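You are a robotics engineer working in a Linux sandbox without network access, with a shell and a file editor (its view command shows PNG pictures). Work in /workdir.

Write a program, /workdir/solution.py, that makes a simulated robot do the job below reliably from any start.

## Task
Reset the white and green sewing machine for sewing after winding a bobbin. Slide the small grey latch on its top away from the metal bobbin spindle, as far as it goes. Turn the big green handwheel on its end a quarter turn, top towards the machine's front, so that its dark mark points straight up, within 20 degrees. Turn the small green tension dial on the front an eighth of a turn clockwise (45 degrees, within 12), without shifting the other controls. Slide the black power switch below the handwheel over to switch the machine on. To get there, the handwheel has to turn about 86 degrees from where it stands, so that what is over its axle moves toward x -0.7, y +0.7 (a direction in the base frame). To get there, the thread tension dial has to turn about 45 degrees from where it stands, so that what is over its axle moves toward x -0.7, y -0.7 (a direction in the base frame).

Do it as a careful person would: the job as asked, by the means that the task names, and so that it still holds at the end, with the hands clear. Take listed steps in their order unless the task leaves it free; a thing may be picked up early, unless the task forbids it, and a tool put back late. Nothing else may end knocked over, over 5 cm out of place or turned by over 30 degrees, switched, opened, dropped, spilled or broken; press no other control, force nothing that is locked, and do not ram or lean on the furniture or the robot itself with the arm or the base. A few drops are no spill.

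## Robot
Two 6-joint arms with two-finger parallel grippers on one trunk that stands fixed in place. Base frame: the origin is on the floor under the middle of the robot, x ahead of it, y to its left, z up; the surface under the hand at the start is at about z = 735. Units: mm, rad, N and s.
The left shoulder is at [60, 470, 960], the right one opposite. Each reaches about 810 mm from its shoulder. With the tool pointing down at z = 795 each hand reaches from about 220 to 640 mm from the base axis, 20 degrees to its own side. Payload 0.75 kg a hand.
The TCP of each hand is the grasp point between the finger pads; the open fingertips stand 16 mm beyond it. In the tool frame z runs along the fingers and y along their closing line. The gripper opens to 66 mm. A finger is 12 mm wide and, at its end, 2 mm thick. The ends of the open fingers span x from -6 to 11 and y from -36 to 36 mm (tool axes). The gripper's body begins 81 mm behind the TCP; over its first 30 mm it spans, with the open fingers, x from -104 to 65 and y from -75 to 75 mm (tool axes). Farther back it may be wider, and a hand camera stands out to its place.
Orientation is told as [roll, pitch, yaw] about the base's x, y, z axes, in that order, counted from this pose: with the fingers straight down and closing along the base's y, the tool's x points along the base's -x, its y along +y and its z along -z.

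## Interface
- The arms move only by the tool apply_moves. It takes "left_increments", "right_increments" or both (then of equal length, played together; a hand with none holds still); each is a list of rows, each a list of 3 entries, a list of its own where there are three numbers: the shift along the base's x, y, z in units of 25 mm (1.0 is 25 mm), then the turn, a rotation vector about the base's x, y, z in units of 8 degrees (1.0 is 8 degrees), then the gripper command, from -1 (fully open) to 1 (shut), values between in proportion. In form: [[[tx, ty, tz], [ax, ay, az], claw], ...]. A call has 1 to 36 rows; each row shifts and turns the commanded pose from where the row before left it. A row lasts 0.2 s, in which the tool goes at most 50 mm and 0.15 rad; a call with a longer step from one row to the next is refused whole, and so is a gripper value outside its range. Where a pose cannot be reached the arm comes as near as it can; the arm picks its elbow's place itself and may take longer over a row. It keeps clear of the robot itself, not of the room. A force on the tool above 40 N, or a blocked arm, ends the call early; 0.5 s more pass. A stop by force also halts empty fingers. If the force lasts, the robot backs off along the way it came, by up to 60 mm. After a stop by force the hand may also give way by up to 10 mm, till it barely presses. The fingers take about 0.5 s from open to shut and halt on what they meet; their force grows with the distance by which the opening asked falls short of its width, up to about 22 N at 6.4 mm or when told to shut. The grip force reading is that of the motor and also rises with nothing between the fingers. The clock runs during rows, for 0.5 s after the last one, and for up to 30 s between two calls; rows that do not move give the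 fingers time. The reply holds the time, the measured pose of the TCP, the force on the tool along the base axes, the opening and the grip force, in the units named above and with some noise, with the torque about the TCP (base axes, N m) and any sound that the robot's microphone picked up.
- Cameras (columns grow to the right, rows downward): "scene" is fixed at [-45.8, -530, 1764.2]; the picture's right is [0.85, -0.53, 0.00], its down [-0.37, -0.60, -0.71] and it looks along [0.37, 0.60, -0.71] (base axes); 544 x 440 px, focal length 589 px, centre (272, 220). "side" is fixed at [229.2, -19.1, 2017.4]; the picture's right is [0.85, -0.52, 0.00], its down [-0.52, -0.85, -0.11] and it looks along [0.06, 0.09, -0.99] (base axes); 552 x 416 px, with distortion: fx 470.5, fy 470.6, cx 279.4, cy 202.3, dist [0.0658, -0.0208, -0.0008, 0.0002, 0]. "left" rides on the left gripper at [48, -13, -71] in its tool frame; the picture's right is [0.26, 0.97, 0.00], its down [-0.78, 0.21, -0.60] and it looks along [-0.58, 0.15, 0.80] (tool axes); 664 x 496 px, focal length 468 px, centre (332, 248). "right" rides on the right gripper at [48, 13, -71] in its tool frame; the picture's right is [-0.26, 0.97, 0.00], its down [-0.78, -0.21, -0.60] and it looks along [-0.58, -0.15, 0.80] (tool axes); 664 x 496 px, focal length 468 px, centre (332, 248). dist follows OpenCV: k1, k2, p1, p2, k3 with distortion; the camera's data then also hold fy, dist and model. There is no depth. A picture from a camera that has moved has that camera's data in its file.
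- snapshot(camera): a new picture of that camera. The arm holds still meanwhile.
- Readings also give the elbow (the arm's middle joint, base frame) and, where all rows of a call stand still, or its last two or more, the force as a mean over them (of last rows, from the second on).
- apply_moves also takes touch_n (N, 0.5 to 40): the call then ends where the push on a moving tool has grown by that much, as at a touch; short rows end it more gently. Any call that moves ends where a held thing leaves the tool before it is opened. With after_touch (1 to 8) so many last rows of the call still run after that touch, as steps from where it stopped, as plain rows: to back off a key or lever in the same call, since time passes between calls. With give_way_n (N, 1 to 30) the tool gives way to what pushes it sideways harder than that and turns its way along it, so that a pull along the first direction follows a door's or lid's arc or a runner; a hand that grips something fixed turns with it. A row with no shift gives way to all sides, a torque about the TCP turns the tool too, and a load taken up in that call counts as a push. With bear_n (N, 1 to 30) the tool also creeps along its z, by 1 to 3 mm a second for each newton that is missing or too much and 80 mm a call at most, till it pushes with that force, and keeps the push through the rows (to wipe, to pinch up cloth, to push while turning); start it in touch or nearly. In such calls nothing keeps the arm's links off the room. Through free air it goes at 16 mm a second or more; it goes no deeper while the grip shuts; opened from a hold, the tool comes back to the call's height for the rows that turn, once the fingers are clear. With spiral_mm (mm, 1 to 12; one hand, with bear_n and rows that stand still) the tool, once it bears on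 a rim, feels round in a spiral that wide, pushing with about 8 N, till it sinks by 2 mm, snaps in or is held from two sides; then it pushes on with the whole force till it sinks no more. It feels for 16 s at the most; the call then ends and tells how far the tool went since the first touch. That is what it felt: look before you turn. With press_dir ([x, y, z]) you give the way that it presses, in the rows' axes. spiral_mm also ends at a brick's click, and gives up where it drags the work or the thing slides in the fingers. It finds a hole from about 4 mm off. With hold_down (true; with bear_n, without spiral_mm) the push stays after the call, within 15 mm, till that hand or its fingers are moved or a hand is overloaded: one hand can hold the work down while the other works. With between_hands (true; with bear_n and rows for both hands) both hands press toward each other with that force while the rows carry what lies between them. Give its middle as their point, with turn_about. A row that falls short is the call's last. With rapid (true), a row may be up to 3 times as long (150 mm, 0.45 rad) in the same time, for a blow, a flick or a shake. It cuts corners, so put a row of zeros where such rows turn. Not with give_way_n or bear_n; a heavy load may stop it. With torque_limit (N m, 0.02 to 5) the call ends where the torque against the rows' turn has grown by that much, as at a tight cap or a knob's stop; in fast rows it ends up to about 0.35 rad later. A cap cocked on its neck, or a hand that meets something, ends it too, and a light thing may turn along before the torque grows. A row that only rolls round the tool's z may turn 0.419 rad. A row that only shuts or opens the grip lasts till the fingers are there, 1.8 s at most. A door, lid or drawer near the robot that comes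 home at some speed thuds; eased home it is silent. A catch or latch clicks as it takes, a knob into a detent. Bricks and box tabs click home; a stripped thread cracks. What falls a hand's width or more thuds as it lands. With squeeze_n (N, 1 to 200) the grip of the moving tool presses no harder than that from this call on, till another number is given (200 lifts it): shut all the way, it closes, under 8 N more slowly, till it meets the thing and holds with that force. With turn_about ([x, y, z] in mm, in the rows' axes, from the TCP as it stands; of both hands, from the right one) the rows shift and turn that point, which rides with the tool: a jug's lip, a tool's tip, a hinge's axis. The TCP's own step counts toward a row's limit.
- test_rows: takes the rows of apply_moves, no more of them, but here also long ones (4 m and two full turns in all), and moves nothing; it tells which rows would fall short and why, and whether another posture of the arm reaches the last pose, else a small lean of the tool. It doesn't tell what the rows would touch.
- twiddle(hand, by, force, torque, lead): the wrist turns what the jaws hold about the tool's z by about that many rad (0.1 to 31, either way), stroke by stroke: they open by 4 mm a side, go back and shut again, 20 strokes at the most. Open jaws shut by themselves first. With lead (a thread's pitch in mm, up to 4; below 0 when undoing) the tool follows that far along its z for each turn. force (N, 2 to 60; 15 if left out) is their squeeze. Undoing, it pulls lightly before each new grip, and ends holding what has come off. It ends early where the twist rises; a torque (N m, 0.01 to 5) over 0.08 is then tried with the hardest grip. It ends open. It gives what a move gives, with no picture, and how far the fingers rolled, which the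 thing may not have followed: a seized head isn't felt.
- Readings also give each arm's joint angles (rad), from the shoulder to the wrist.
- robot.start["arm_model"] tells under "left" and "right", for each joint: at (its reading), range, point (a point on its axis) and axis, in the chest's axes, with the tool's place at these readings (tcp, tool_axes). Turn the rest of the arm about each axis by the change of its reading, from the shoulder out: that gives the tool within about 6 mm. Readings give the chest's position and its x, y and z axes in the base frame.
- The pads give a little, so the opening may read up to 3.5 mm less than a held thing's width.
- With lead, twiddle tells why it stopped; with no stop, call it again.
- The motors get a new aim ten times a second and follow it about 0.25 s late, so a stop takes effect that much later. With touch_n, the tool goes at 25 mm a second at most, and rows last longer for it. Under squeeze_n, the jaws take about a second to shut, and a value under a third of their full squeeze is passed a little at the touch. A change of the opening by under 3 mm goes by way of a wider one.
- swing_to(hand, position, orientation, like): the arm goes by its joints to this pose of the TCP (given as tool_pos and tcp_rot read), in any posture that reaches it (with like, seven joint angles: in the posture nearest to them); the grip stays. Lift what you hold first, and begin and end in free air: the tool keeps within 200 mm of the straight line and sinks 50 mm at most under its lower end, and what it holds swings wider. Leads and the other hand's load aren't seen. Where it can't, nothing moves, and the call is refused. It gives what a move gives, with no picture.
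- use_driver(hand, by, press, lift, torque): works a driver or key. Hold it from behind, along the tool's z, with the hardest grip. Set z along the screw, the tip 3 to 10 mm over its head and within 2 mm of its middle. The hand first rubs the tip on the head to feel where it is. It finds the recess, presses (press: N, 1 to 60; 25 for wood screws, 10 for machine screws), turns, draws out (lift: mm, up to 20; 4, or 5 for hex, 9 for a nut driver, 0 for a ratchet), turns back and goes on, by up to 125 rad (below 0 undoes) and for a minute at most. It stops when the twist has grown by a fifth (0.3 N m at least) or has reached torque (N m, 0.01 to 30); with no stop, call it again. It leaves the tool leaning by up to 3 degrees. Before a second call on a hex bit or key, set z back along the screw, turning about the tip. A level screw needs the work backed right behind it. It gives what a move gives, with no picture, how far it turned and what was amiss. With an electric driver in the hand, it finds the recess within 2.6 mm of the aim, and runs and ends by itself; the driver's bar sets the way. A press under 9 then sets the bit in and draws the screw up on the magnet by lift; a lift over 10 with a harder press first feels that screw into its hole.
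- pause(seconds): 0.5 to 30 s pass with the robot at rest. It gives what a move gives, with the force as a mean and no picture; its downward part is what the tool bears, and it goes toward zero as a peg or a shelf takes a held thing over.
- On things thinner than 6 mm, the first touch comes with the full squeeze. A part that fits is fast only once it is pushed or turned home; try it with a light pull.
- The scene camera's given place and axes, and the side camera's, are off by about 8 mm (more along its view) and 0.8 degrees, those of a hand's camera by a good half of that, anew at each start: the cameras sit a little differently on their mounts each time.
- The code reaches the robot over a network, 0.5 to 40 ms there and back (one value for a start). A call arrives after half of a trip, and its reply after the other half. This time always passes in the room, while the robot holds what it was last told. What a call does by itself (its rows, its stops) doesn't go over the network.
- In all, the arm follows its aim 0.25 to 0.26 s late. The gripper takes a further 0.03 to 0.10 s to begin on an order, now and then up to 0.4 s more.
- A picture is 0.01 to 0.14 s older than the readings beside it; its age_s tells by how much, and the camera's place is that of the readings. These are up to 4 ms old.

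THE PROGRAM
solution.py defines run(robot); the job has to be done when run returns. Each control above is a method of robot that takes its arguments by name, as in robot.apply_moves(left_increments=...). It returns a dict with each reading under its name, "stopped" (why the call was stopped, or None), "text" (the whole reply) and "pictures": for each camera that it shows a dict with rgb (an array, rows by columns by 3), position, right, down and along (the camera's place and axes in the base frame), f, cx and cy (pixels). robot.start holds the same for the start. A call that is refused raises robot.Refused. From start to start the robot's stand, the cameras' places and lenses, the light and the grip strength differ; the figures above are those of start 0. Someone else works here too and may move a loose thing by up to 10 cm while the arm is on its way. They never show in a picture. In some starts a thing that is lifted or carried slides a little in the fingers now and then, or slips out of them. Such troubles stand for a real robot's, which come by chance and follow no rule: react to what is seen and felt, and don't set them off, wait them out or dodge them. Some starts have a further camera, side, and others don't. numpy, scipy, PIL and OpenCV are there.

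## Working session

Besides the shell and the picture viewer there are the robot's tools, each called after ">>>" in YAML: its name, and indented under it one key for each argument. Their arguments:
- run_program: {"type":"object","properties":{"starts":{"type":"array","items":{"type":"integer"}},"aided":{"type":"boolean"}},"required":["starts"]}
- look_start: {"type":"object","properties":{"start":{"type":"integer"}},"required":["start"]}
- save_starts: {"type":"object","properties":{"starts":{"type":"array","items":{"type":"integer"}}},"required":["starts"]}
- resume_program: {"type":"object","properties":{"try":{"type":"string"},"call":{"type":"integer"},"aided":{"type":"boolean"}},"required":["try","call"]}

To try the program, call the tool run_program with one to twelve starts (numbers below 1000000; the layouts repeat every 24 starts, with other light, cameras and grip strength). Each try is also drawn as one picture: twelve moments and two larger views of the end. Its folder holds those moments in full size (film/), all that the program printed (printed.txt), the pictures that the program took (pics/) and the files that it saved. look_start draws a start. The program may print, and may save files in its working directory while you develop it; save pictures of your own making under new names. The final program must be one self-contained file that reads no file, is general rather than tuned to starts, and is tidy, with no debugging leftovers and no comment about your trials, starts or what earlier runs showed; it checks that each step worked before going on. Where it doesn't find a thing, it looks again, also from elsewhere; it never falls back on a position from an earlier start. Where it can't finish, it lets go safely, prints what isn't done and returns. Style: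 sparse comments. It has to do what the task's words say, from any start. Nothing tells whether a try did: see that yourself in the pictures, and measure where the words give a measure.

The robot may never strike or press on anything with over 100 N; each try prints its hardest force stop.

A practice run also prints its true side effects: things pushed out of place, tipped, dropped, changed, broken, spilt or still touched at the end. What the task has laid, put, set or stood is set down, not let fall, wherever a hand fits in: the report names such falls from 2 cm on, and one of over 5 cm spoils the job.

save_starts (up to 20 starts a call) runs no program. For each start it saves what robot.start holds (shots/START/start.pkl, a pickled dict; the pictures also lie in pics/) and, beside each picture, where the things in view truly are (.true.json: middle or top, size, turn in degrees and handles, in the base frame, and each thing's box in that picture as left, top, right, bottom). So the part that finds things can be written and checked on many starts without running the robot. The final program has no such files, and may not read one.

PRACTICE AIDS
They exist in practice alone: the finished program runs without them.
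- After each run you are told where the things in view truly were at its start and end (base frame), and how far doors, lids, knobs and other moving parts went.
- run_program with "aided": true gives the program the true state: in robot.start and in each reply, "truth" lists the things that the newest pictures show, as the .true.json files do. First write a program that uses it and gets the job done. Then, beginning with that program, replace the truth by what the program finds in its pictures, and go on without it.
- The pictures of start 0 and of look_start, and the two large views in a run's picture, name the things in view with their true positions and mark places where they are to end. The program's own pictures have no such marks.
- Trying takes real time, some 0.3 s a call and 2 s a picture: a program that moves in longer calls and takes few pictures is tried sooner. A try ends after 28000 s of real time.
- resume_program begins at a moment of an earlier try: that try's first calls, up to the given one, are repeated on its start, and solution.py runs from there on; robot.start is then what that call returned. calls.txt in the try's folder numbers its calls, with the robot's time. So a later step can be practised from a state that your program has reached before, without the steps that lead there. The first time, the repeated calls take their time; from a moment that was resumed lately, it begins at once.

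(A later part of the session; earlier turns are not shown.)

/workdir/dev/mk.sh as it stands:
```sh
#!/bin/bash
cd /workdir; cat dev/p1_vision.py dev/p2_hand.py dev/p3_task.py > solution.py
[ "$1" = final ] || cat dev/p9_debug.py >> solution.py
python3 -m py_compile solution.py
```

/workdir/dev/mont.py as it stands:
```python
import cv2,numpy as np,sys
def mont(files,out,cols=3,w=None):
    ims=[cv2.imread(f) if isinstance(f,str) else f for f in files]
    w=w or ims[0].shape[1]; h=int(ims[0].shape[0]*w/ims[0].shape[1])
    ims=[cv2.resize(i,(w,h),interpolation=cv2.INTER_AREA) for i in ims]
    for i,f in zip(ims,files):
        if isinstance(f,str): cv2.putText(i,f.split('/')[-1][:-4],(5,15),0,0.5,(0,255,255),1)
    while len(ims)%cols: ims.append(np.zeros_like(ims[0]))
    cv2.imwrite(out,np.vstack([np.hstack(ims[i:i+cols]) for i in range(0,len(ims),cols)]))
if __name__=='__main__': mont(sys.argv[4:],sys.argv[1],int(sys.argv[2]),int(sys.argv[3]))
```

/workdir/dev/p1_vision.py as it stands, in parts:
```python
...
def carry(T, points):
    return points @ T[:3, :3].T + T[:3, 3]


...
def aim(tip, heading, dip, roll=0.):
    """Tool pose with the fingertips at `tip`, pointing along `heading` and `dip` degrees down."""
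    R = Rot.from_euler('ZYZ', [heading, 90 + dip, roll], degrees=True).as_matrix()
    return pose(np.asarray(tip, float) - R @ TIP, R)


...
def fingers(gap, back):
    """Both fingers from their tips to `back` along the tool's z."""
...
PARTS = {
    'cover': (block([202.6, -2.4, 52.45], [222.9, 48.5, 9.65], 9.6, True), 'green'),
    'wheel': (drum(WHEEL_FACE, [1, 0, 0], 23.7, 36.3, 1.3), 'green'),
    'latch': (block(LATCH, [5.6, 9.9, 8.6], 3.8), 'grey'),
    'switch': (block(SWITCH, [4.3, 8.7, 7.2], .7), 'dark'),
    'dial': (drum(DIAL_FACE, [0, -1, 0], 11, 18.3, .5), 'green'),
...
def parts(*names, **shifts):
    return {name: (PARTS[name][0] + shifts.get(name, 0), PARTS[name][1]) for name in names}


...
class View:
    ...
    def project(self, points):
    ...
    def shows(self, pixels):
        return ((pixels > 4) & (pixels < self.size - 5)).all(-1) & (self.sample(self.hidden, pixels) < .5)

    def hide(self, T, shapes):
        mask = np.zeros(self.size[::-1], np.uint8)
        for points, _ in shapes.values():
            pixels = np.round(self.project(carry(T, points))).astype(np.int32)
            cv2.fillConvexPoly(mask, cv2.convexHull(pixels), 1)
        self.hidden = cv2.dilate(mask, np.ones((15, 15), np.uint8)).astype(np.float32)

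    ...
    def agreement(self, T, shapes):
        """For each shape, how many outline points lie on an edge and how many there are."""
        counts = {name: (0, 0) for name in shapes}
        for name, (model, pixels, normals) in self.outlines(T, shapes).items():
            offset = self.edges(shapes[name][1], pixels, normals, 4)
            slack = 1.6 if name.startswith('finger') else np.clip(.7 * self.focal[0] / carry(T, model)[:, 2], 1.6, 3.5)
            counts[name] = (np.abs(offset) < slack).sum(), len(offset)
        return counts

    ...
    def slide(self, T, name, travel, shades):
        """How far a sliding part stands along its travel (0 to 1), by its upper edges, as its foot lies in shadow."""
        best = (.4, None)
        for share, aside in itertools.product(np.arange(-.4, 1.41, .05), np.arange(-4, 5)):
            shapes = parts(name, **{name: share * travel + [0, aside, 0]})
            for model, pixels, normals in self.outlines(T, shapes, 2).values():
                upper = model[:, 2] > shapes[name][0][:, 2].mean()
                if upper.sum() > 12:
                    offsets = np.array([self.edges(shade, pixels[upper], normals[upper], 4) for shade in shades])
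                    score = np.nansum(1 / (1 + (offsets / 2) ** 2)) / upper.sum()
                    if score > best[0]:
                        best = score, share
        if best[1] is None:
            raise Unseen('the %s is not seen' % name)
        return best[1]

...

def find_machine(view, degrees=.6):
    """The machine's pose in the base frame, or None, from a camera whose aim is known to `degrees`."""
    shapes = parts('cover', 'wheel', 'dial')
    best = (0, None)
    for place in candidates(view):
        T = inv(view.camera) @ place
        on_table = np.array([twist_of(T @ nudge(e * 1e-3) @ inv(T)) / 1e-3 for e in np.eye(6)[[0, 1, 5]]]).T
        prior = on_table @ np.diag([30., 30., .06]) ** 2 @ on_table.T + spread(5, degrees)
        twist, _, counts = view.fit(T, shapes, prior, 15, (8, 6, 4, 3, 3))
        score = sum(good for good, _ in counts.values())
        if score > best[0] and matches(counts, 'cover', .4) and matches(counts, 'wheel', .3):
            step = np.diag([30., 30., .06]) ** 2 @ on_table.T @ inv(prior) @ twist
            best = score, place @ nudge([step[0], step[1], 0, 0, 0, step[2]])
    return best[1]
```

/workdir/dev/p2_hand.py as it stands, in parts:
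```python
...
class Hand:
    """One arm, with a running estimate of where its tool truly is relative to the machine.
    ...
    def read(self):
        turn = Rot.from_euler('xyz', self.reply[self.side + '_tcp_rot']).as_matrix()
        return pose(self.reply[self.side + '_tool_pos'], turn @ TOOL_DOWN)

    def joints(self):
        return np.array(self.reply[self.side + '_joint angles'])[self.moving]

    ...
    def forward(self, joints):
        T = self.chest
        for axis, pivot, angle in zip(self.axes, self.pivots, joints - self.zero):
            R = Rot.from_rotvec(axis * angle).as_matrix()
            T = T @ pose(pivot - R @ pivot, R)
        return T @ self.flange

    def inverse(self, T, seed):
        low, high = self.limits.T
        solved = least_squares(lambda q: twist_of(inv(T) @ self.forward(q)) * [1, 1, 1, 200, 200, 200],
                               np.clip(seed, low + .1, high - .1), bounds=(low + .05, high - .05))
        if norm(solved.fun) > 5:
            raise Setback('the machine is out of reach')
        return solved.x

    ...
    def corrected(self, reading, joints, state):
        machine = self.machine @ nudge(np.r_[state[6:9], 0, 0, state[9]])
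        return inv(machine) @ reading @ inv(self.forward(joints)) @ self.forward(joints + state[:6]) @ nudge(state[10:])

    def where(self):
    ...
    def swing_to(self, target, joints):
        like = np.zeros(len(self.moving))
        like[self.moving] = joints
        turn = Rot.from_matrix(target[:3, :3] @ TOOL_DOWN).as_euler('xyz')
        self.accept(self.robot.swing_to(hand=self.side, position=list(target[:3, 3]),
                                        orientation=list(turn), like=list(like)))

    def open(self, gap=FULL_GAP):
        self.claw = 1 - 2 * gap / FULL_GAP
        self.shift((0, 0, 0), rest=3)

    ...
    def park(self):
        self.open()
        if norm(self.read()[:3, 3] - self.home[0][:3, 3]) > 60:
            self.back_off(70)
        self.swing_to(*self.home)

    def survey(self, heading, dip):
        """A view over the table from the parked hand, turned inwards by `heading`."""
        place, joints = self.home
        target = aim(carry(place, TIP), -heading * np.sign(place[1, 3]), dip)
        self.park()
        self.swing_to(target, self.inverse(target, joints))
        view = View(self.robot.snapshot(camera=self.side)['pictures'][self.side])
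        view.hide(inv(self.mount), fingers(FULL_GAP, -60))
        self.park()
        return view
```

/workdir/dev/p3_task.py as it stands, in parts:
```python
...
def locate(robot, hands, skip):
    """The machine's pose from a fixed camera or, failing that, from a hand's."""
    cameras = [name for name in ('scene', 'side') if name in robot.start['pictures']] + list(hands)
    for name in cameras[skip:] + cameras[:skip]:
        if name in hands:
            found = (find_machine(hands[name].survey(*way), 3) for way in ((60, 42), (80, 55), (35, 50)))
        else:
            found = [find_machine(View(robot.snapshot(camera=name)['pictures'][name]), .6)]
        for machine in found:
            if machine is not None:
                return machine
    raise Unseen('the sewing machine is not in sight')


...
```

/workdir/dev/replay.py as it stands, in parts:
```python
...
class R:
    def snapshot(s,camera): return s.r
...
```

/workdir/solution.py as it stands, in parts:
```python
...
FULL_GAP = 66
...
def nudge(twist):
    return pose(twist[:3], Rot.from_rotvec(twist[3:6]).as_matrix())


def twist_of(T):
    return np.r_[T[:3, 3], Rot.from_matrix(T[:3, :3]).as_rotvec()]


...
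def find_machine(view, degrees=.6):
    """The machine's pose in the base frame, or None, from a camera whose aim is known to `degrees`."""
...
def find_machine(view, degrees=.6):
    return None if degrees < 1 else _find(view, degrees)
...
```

>>> run_program:
  starts: [0,1]
  aided: true

```text
start 0: the program ran to its end; ended at 204 s after 165 calls; force stops 0; side effects: none; picture: runs/015_start0/film.png
truly, at the start (base frame, mm): bobbin winder latch middle [430.0, -30.0, 1027.0], slid to 7.0 (shut 0.0, open 7.0); handwheel middle [405.0, -54.0, 957.0], turned to 273.7 degrees (shut 0.0, open 360.0); thread tension dial middle [565.0, 194.0, 961.0], turned to -0.0 degrees (shut -120.0, open 120.0); sewing machine power switch middle [394.0, -29.0, 821.0], slid to -0.0 (shut 0.0, open 10.0); speed slider middle [456.0, 83.0, 814.0], slid to 0.0 (shut 0.0, open 58.0); embroidery hoop middle [377.0, -541.0, 739.0], turned 55.0 degrees; bobbin middle [441.0, -415.0, 741.0], turned -45.0 degrees; bobbin middle [417.0, -375.0, 741.0], turned -45.0 degrees
truly, at the end (base frame, mm): bobbin winder latch middle [425.0, -35.0, 1027.0], slid to 0.0 (shut 0.0, open 7.0); handwheel middle [405.0, -54.0, 957.0], turned to 361.8 degrees (shut 0.0, open 360.0); thread tension dial middle [565.0, 194.0, 961.0], turned to 44.2 degrees (shut -120.0, open 120.0); sewing machine power switch middle [394.0, -29.0, 831.0], slid to 10.0 (shut 0.0, open 10.0); speed slider middle [456.0, 83.0, 814.0], slid to 0.0 (shut 0.0, open 58.0); embroidery hoop middle [377.0, -541.0, 739.0], turned 55.0 degrees; bobbin middle [441.0, -415.0, 741.0], turned -45.0 degrees; bobbin middle [417.0, -375.0, 741.0], turned -45.0 degrees; needle up-down key middle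 [612.0, 232.0, 948.0], slid to -0.0 (shut 0.0, open 2.0); bobbin middle [481.0, -438.0, 741.0], turned -45.0 degrees; start key middle [633.0, 254.0, 948.0], slid to -0.0 (shut 0.0, open 2.0)
truly, parts that move: bobbin winder latch slides from 0 (shut) to 7 (open) mm: 7 at the start, -0 to 7 on the way, 0 at the end; handwheel turns from 0 (shut) to 360 (open) degrees: 273.7 at the start, 273.7 to 363.2 on the way, 361.8 at the end; thread tension dial turns from -120 (shut) to 120 (open) degrees: -0 at the start, -0.1 to 44.2 on the way, 44.2 at the end; sewing machine power switch slides from 0 (shut) to 10 (open) mm: -0 at the start, -0 to 10 on the way, 10 at the end; speed slider slides from 0 (shut) to 58 (open) mm: 0 at the start, 0 to 0 on the way, 0 at the end; needle up-down key slides from 0 (shut) to 2 (open) mm: -0 at the start, -0 to -0 on the way, -0 at the end; start key slides from 0 (shut) to 2 (open) mm: -0 at the start, -0 to -0 on the way, -0 at the end; bobbin winder shaft turns from 0 (shut) to 360 (open) degrees: -0 at the start, -0 to -0 on the way, 0 at the end
r (60, 42) [ -1. -17.  -4.]; r (80, 55) [ -5. -21.  -6.]; r (35, 50) None; l (60, 42) None; l (80, 55) None; l (35, 50) None; All four controls are set.

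start 1: the program ran to its end; ended at 234 s after 188 calls; force stops 0; side effects: none; picture: runs/015_start1/film.png
truly, at the start (base frame, mm): bobbin winder latch middle [536.0, 6.0, 1027.0], slid to 7.0 (shut 0.0, open 7.0); handwheel middle [512.0, -19.0, 957.0], turned to 273.7 degrees (shut 0.0, open 360.0); thread tension dial middle [671.0, 230.0, 961.0], turned to -0.0 degrees (shut -120.0, open 120.0); sewing machine power switch middle [500.0, 6.0, 821.0], slid to -0.0 (shut 0.0, open 10.0); speed slider middle [562.0, 118.0, 814.0], slid to 0.0 (shut 0.0, open 58.0)
truly, at the end (base frame, mm): bobbin winder latch middle [531.0, 1.0, 1027.0], slid to 0.0 (shut 0.0, open 7.0); handwheel middle [512.0, -19.0, 957.0], turned to 357.7 degrees (shut 0.0, open 360.0); thread tension dial middle [671.0, 230.0, 961.0], turned to 43.7 degrees (shut -120.0, open 120.0); sewing machine power switch middle [500.0, 6.0, 831.0], slid to 10.0 (shut 0.0, open 10.0); speed slider middle [562.0, 118.0, 814.0], slid to 0.0 (shut 0.0, open 58.0); embroidery hoop middle [483.0, -506.0, 739.0], turned 55.0 degrees
truly, parts that move: bobbin winder latch slides from 0 (shut) to 7 (open) mm: 7 at the start, -0 to 7 on the way, 0 at the end; handwheel turns from 0 (shut) to 360 (open) degrees: 273.7 at the start, 273.7 to 359 on the way, 357.7 at the end; thread tension dial turns from -120 (shut) to 120 (open) degrees: -0 at the start, -0 to 43.7 on the way, 43.7 at the end; sewing machine power switch slides from 0 (shut) to 10 (open) mm: -0 at the start, -0 to 10 on the way, 10 at the end; speed slider slides from 0 (shut) to 58 (open) mm: 0 at the start, 0 to 0 on the way, 0 at the end; bobbin winder shaft turns from 0 (shut) to 360 (open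) degrees: -0 at the start, -0 to -0 on the way, -0 at the end; dot stitch key slides from 0 (shut) to 2 (open) mm: -0 at the start, -0 to -0 on the way, -0 at the end; button stitch key slides from 0 (shut) to 2 (open) mm: -0 at the start, -0 to -0 on the way, -0 at the end
r (60, 42) None; r (80, 55) None; r (35, 50) None; l (60, 42) [-10.  23.  -2.]; l (80, 55) None; l (35, 50) None; All four controls are set.
```

```bash
cd /workdir; ls runs/015_start0/pics | head -20; python3 dev/mont.py /tmp/m.png 4 420 $(ls runs/015_start0/pics/*.png | grep -v 000_ | head -6) $(ls runs/015_start1/pics/*.png | grep -v 000_ | head -6)
```

```text
000_left.json
000_left.png
000_right.json
000_right.png
000_scene.json
000_scene.png
000_side.json
000_side.png
005_right.json
005_right.png
012_right.json
012_right.png
020_right.json
020_right.png
027_left.json
027_left.png
035_left.json
035_left.png
042_left.json
042_left.png
```

View /tmp/m.png

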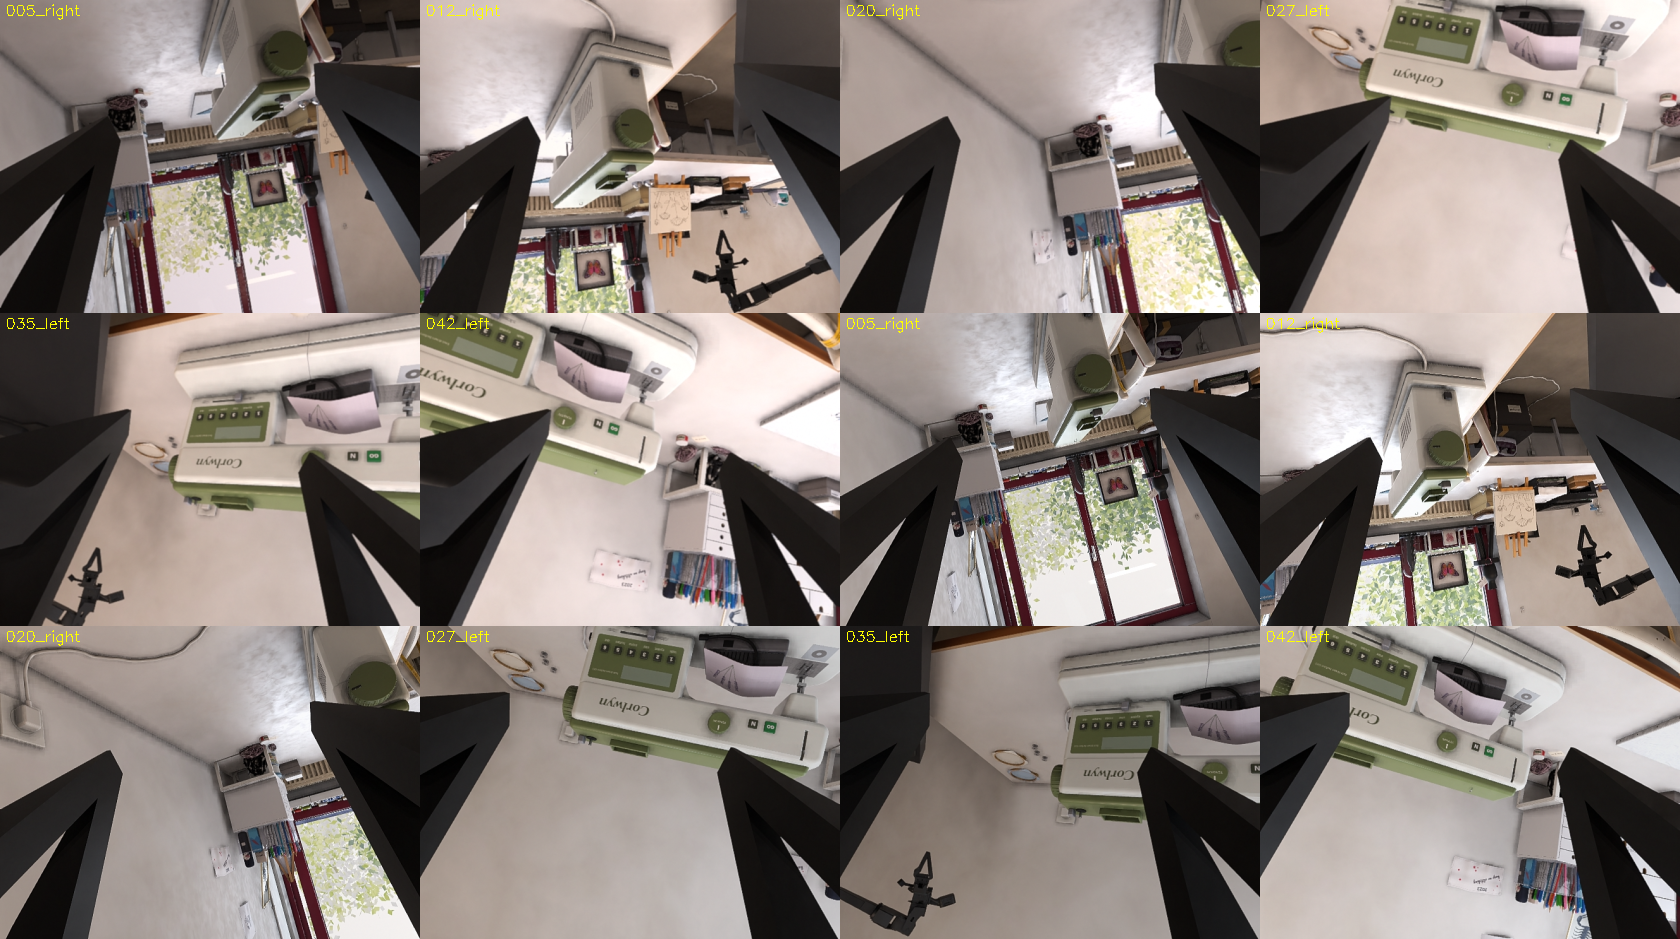

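```bash
cd /workdir; cat > dev/t21.py <<'EOF'
import pickle, sys, numpy as np
exec(open('dev/p1_vision.py').read()); exec(open('dev/p2_hand.py').read())
np.set_printoptions(precision=0, suppress=True, linewidth=200)
class R: pass
Ms=pickle.load(open('dev/Ms.pkl','rb'))[:3]
st=pickle.load(open('shots/0/start.pkl','rb')); r=R(); r.start=st
out=[]
for side,sg in (('right',1),('left',-1)):
    h=Hand(r,side); v=View(st['pictures'][side]); v.hide(inv(h.mount), fingers(66,-60))
    res=[]
    for x in (300,400,500):
     for y in (400,300,200):
      for z in (1250,1320,1400):
        pos=[x,-y*sg,z]
        for head in (15,30,45,60,75):
          for dip in (80,70,60,50):
            T=aim(pos,head*sg,dip); fr=[]; el=[]
            for M in Ms:
                C=inv(T@h.mount)@M
                pts=np.vstack([PARTS[k][0][::7] for k in ('cover','wheel')]+[np.c_[np.linspace(0,420,40),np.zeros(40),np.zeros(40)+60]])
                loc=carry(C,pts); px=v.project(loc); fr.append((v.shows(px)&(loc[:,2]>0)&(px[:,1]>25)).mean())
                c=inv(C)[:3,3]-[200,0,60]; el.append(np.degrees(np.arcsin(c[2]/norm(c))))
            if min(fr)<.93: continue
            try: q=h.inverse(T,h.joints())
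            except Setback: continue
            res.append((np.mean(el),side,pos,head,dip,np.round(np.min(fr),2),np.degrees(q)))
    for a in sorted(res,key=lambda a:-a[0])[:14]: print(round(a[0]),*a[1:])
EOF
time python3 dev/t21.py
```

```text
29 right [300, -200, 1250] 45 70 0.98 [ 49.   0.  50.  -2. 110.   3.]
29 right [300, -200, 1250] 60 70 1.0 [ 46.   1.  49.   5. 111. -12.]
29 right [400, -300, 1250] 75 70 1.0 [ 17.  13.  31.  20. 123. -45.]
28 right [300, -300, 1250] 75 80 1.0 [ 30.  -4.  53.   8. 123. -39.]
28 right [300, -300, 1250] 60 80 1.0 [ 32.  -4.  52.   6. 123. -25.]
26 right [300, -300, 1250] 75 70 1.0 [ 24. -10.  61.  17. 115. -42.]
26 right [300, -300, 1250] 60 70 1.0 [ 28. -12.  63.  11. 111. -26.]
25 right [400, -400, 1250] 75 70 1.0 [  0.   7.  42.  23. 123. -60.]
25 right [300, -300, 1250] 75 60 0.98 [ 18. -15.  70.  26. 106. -46.]
25 right [300, -300, 1250] 60 60 0.99 [ 23. -19.  73.  18. 101. -30.]
25 right [300, -400, 1250] 60 80 1.0 [ 10. -12.  61.   9. 123. -44.]
24 right [400, -400, 1250] 75 60 1.0 [ -6.   3.  50.  34. 117. -62.]
24 right [300, -400, 1250] 60 70 1.0 [  2. -17.  68.  19. 117. -47.]
24 right [300, -400, 1250] 75 70 1.0 [  0. -14.  65.  23. 121. -62.]
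27 left [300, 400, 1250] 60 50 0.95 [-16. -25.  83.  40. 106. -59.]
real	0m3.341s
user	0m3.355s
sys	0m0.201s
```

```bash
cd /workdir; python3 - <<'EOF'
p='dev/p2_hand.py'; s=open(p).read()
a=s.index('    def survey(')
s=s[:a]+'''    def survey(self, heading, dip):
        """A view from high over the table, with the hand turned inwards by `heading`."""
        outwards = np.sign(self.home[0][1, 3])
        target = aim([300, 320 * outwards, 1250], -heading * outwards, dip)
        self.park()
        self.swing_to(target, self.inverse(target, self.home[1]))
        view = View(self.robot.snapshot(camera=self.side)['pictures'][self.side])
        view.hide(inv(self.mount), fingers(FULL_GAP, -60))
        self.swing_to(*self.home)
        return view
'''
open(p,'w').write(s)
EOF
cat > dev/x_survey.py <<'EOF'

import pickle
def run(robot):
    hands = {side: Hand(robot, side) for side in ('right', 'left')}
    M = find_machine(View(robot.start['pictures']['scene']), .6)
    out = []
    for name, hand in hands.items():
        for way in ((65, 72), (45, 68), (30, 72), (80, 68)):
            v = hand.survey(*way); m = find_machine(v, 3); out.append((name, way, v, M))
            print(name[0], way, None if m is None else (twist_of(inv(M) @ m)[[0, 1, 5]] * [1, 1, 57.3]).round(), end='; ')
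    pickle.dump([(a, b, v.__dict__, M) for a, b, v, M in out], open('views.pkl', 'wb'))
EOF
dev/mk.sh final; cat dev/x_survey.py >> solution.py
```

```text
(no output)
```

>>> run_program:
  starts: [0,1,2]
  aided: true

```text
start 0: the program ran to its end; ended at 59 s after 40 calls; force stops 0; side effects: none; picture: runs/016_start0/film.png
truly, at the start (base frame, mm): bobbin winder latch middle [430.0, -30.0, 1027.0], slid to 7.0 (shut 0.0, open 7.0); handwheel middle [405.0, -54.0, 957.0], turned to 273.7 degrees (shut 0.0, open 360.0); thread tension dial middle [565.0, 194.0, 961.0], turned to -0.0 degrees (shut -120.0, open 120.0); sewing machine power switch middle [394.0, -29.0, 821.0], slid to -0.0 (shut 0.0, open 10.0); speed slider middle [456.0, 83.0, 814.0], slid to 0.0 (shut 0.0, open 58.0); embroidery hoop middle [377.0, -541.0, 739.0], turned 55.0 degrees; bobbin middle [441.0, -415.0, 741.0], turned -45.0 degrees; bobbin middle [417.0, -375.0, 741.0], turned -45.0 degrees
truly, at the end (base frame, mm): bobbin winder latch middle [430.0, -30.0, 1027.0], slid to 7.0 (shut 0.0, open 7.0); handwheel middle [405.0, -54.0, 957.0], turned to 273.7 degrees (shut 0.0, open 360.0); thread tension dial middle [565.0, 194.0, 961.0], turned to -0.0 degrees (shut -120.0, open 120.0); sewing machine power switch middle [394.0, -29.0, 821.0], slid to -0.0 (shut 0.0, open 10.0); speed slider middle [456.0, 83.0, 814.0], slid to 0.0 (shut 0.0, open 58.0); embroidery hoop middle [377.0, -541.0, 739.0], turned 55.0 degrees; bobbin middle [441.0, -415.0, 741.0], turned -45.0 degrees; bobbin middle [417.0, -375.0, 741.0], turned -45.0 degrees; needle up-down key middle [612.0, 232.0, 948.0], slid to -0.0 (shut 0.0, open 2.0); start key middle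 [633.0, 253.0, 948.0], slid to -0.0 (shut 0.0, open 2.0); bobbin middle [481.0, -438.0, 741.0], turned -45.0 degrees
truly, parts that move: bobbin winder latch slides from 0 (shut) to 7 (open) mm: 7 at the start, 7 to 7 on the way, 7 at the end; handwheel turns from 0 (shut) to 360 (open) degrees: 273.7 at the start, 273.7 to 273.7 on the way, 273.7 at the end; thread tension dial turns from -120 (shut) to 120 (open) degrees: -0 at the start, -0 to -0 on the way, -0 at the end; sewing machine power switch slides from 0 (shut) to 10 (open) mm: -0 at the start, -0 to -0 on the way, -0 at the end; speed slider slides from 0 (shut) to 58 (open) mm: 0 at the start, 0 to 0 on the way, 0 at the end; bobbin winder shaft turns from 0 (shut) to 360 (open) degrees: -0 at the start, -0 to -0 on the way, -0 at the end; needle up-down key slides from 0 (shut) to 2 (open) mm: -0 at the start, -0 to -0 on the way, -0 at the end; start key slides from 0 (shut) to 2 (open) mm: -0 at the start, -0 to -0 on the way, -0 at the end
r (65, 72) [-1. -8. -5.]; r (45, 68) [-1. -7. -5.]; r (30, 72) None; r (80, 68) [ -3. -15.  -5.]; l (65, 72) [-20.  -9.  -2.]; l (45, 68) None; l (30, 72) None; l (80, 68) [-30. -34.   4.];

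start 1: the program ran to its end; ended at 59 s after 40 calls; force stops 0; side effects: none; picture: runs/016_start1/film.png
truly, at the start (base frame, mm): bobbin winder latch middle [536.0, 6.0, 1027.0], slid to 7.0 (shut 0.0, open 7.0); handwheel middle [512.0, -19.0, 957.0], turned to 273.7 degrees (shut 0.0, open 360.0); thread tension dial middle [671.0, 230.0, 961.0], turned to -0.0 degrees (shut -120.0, open 120.0); sewing machine power switch middle [500.0, 6.0, 821.0], slid to -0.0 (shut 0.0, open 10.0); speed slider middle [562.0, 118.0, 814.0], slid to 0.0 (shut 0.0, open 58.0)
truly, at the end (base frame, mm): bobbin winder latch middle [536.0, 6.0, 1027.0], slid to 7.0 (shut 0.0, open 7.0); handwheel middle [512.0, -19.0, 957.0], turned to 273.7 degrees (shut 0.0, open 360.0); thread tension dial middle [671.0, 230.0, 961.0], turned to -0.0 degrees (shut -120.0, open 120.0); sewing machine power switch middle [500.0, 6.0, 821.0], slid to -0.0 (shut 0.0, open 10.0); speed slider middle [562.0, 118.0, 814.0], slid to 0.0 (shut 0.0, open 58.0)
truly, parts that move: bobbin winder latch slides from 0 (shut) to 7 (open) mm: 7 at the start, 7 to 7 on the way, 7 at the end; handwheel turns from 0 (shut) to 360 (open) degrees: 273.7 at the start, 273.7 to 273.7 on the way, 273.7 at the end; thread tension dial turns from -120 (shut) to 120 (open) degrees: -0 at the start, -0 to -0 on the way, -0 at the end; sewing machine power switch slides from 0 (shut) to 10 (open) mm: -0 at the start, -0 to -0 on the way, -0 at the end; speed slider slides from 0 (shut) to 58 (open) mm: 0 at the start, 0 to 0 on the way, 0 at the end
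r (65, 72) [10.  5. -0.]; r (45, 68) [ 9.  3. -0.]; r (30, 72) None; r (80, 68) [5. 2. 0.]; l (65, 72) [-9.  7. -6.]; l (45, 68) [-19.   6.  -5.]; l (30, 72) None; l (80, 68) [ 0. -6.  4.];

start 2: the program ran to its end; ended at 60 s after 40 calls; force stops 0; side effects: none; picture: runs/016_start2/film.png
truly, at the start (base frame, mm): bobbin winder latch middle [501.0, -30.0, 1027.0], slid to 7.0 (shut 0.0, open 7.0); handwheel middle [476.0, -54.0, 957.0], turned to 273.7 degrees (shut 0.0, open 360.0); thread tension dial middle [636.0, 194.0, 961.0], turned to -0.0 degrees (shut -120.0, open 120.0); sewing machine power switch middle [465.0, -29.0, 821.0], slid to -0.0 (shut 0.0, open 10.0); speed slider middle [527.0, 83.0, 814.0], slid to 0.0 (shut 0.0, open 58.0)
truly, at the end (base frame, mm): bobbin winder latch middle [501.0, -30.0, 1027.0], slid to 7.0 (shut 0.0, open 7.0); handwheel middle [476.0, -54.0, 957.0], turned to 273.7 degrees (shut 0.0, open 360.0); thread tension dial middle [636.0, 194.0, 961.0], turned to -0.0 degrees (shut -120.0, open 120.0); sewing machine power switch middle [465.0, -29.0, 821.0], slid to -0.0 (shut 0.0, open 10.0); speed slider middle [527.0, 83.0, 814.0], slid to 0.0 (shut 0.0, open 58.0); embroidery hoop middle [448.0, -541.0, 739.0], turned 55.0 degrees
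truly, parts that move: bobbin winder latch slides from 0 (shut) to 7 (open) mm: 7 at the start, 7 to 7 on the way, 7 at the end; handwheel turns from 0 (shut) to 360 (open) degrees: 273.7 at the start, 273.7 to 273.7 on the way, 273.7 at the end; thread tension dial turns from -120 (shut) to 120 (open) degrees: -0 at the start, -0 to -0 on the way, -0 at the end; sewing machine power switch slides from 0 (shut) to 10 (open) mm: -0 at the start, -0 to -0 on the way, -0 at the end; speed slider slides from 0 (shut) to 58 (open) mm: 0 at the start, 0 to 0 on the way, 0 at the end; bobbin winder shaft turns from 0 (shut) to 360 (open) degrees: -0 at the start, -0 to -0 on the way, -0 at the end
r (65, 72) [ 23. -32.  -7.]; r (45, 68) [ 20. -34.  -6.]; r (30, 72) None; r (80, 68) [ 19. -39.  -8.]; l (65, 72) [-3.  4. -6.]; l (45, 68) None; l (30, 72) None; l (80, 68) [11.  1.  0.];
```

```bash
cd /workdir; python3 - <<'EOF'
p='dev/p3_task.py'; s=open(p).read()
s=s.replace("((60, 42), (80, 55), (35, 50))","((65, 72), (80, 68), (45, 68))")
open(p,'w').write(s)
p='dev/p1_vision.py'; s=open(p).read()
s=s.replace("def find_machine(view, degrees=.6):","def find_machine(view, degrees):")
s=s.replace("""    shapes = parts('cover', 'wheel', 'dial')
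    best = (0, None)
""","""    shapes = parts('cover', 'wheel', 'dial')
    doubt = np.diag([30., 30., .06]) ** 2
    best = (0, None)
""").replace("on_table @ np.diag([30., 30., .06]) ** 2 @ on_table.T","on_table @ doubt @ on_table.T").replace("step = np.diag([30., 30., .06]) ** 2 @ on_table.T","step = doubt @ on_table.T")
s=s.replace("""            slack = 1.6 if name.startswith('finger') else np.clip(.7 * self.focal[0] / carry(T, model)[:, 2], 1.6, 3.5)
""","""            per_mm = self.focal[0] / carry(T, model)[:, 2]
            slack = 1.6 if name.startswith('finger') else np.clip(.7 * per_mm, 1.6, 3.5)
""")
s=s.replace('''"""How far a sliding part stands along its travel (0 to 1), by its upper edges, as its foot lies in shadow."""''','''"""A sliding part's place along its travel (0 to 1), by its upper edges, as its foot lies in shadow."""''')
open(p,'w').write(s)
EOF
dev/mk.sh final; python3 -m pyflakes solution.py 2>&1 | head; awk 'length>118{print FILENAME": "FNR": "length}' solution.py; grep -n "open(\|pickle\|truth\|print(" solution.py; wc -l solution.py
python3 - <<'EOF'
import ast,re
src=open('/workdir/solution.py').read()
t=ast.parse(src)
names=[n.name for n in ast.walk(t) if isinstance(n,(ast.FunctionDef,ast.ClassDef))]+[x.id for n in t.body if isinstance(n,ast.Assign) for x in n.targets]
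print('used once:',[n for n in names if len(re.findall(r'\b'+n+r'\b',src))<2])
EOF
```

```text
python3.13: No module named pyflakes
solution.py: 433: 120
530:    def open(self, gap=FULL_GAP):
535:        self.open(0)
565:        self.open()
661:        hand.open()
684:        hand.open(54)
691:        hand.open()
712:        hand.open()
733:        hand.open()
767:                    print('While drawing back:', trouble)
780:            print('Could not %s: %s' % (what, trouble))
784:    print('Not done: ' + ', '.join(what for what, _, _ in steps) if steps else 'All four controls are set.')
784 solution.py
used once: []
```

```bash
cd /workdir; python3 - <<'EOF'
p='dev/p2_hand.py'; s=open(p).read()
s=s.replace("""        return inv(machine) @ reading @ inv(self.forward(joints)) @ self.forward(joints + state[:6]) @ nudge(state[10:])
""","""        error = inv(self.forward(joints)) @ self.forward(joints + state[:6]) @ nudge(state[10:])
        return inv(machine) @ reading @ error
""")
open(p,'w').write(s)
EOF
dev/mk.sh final; md5sum solution.py; cp solution.py dev/final_v1.py
```

```text
7570a677c7a71b21fd9b0be234c74656  solution.py
```

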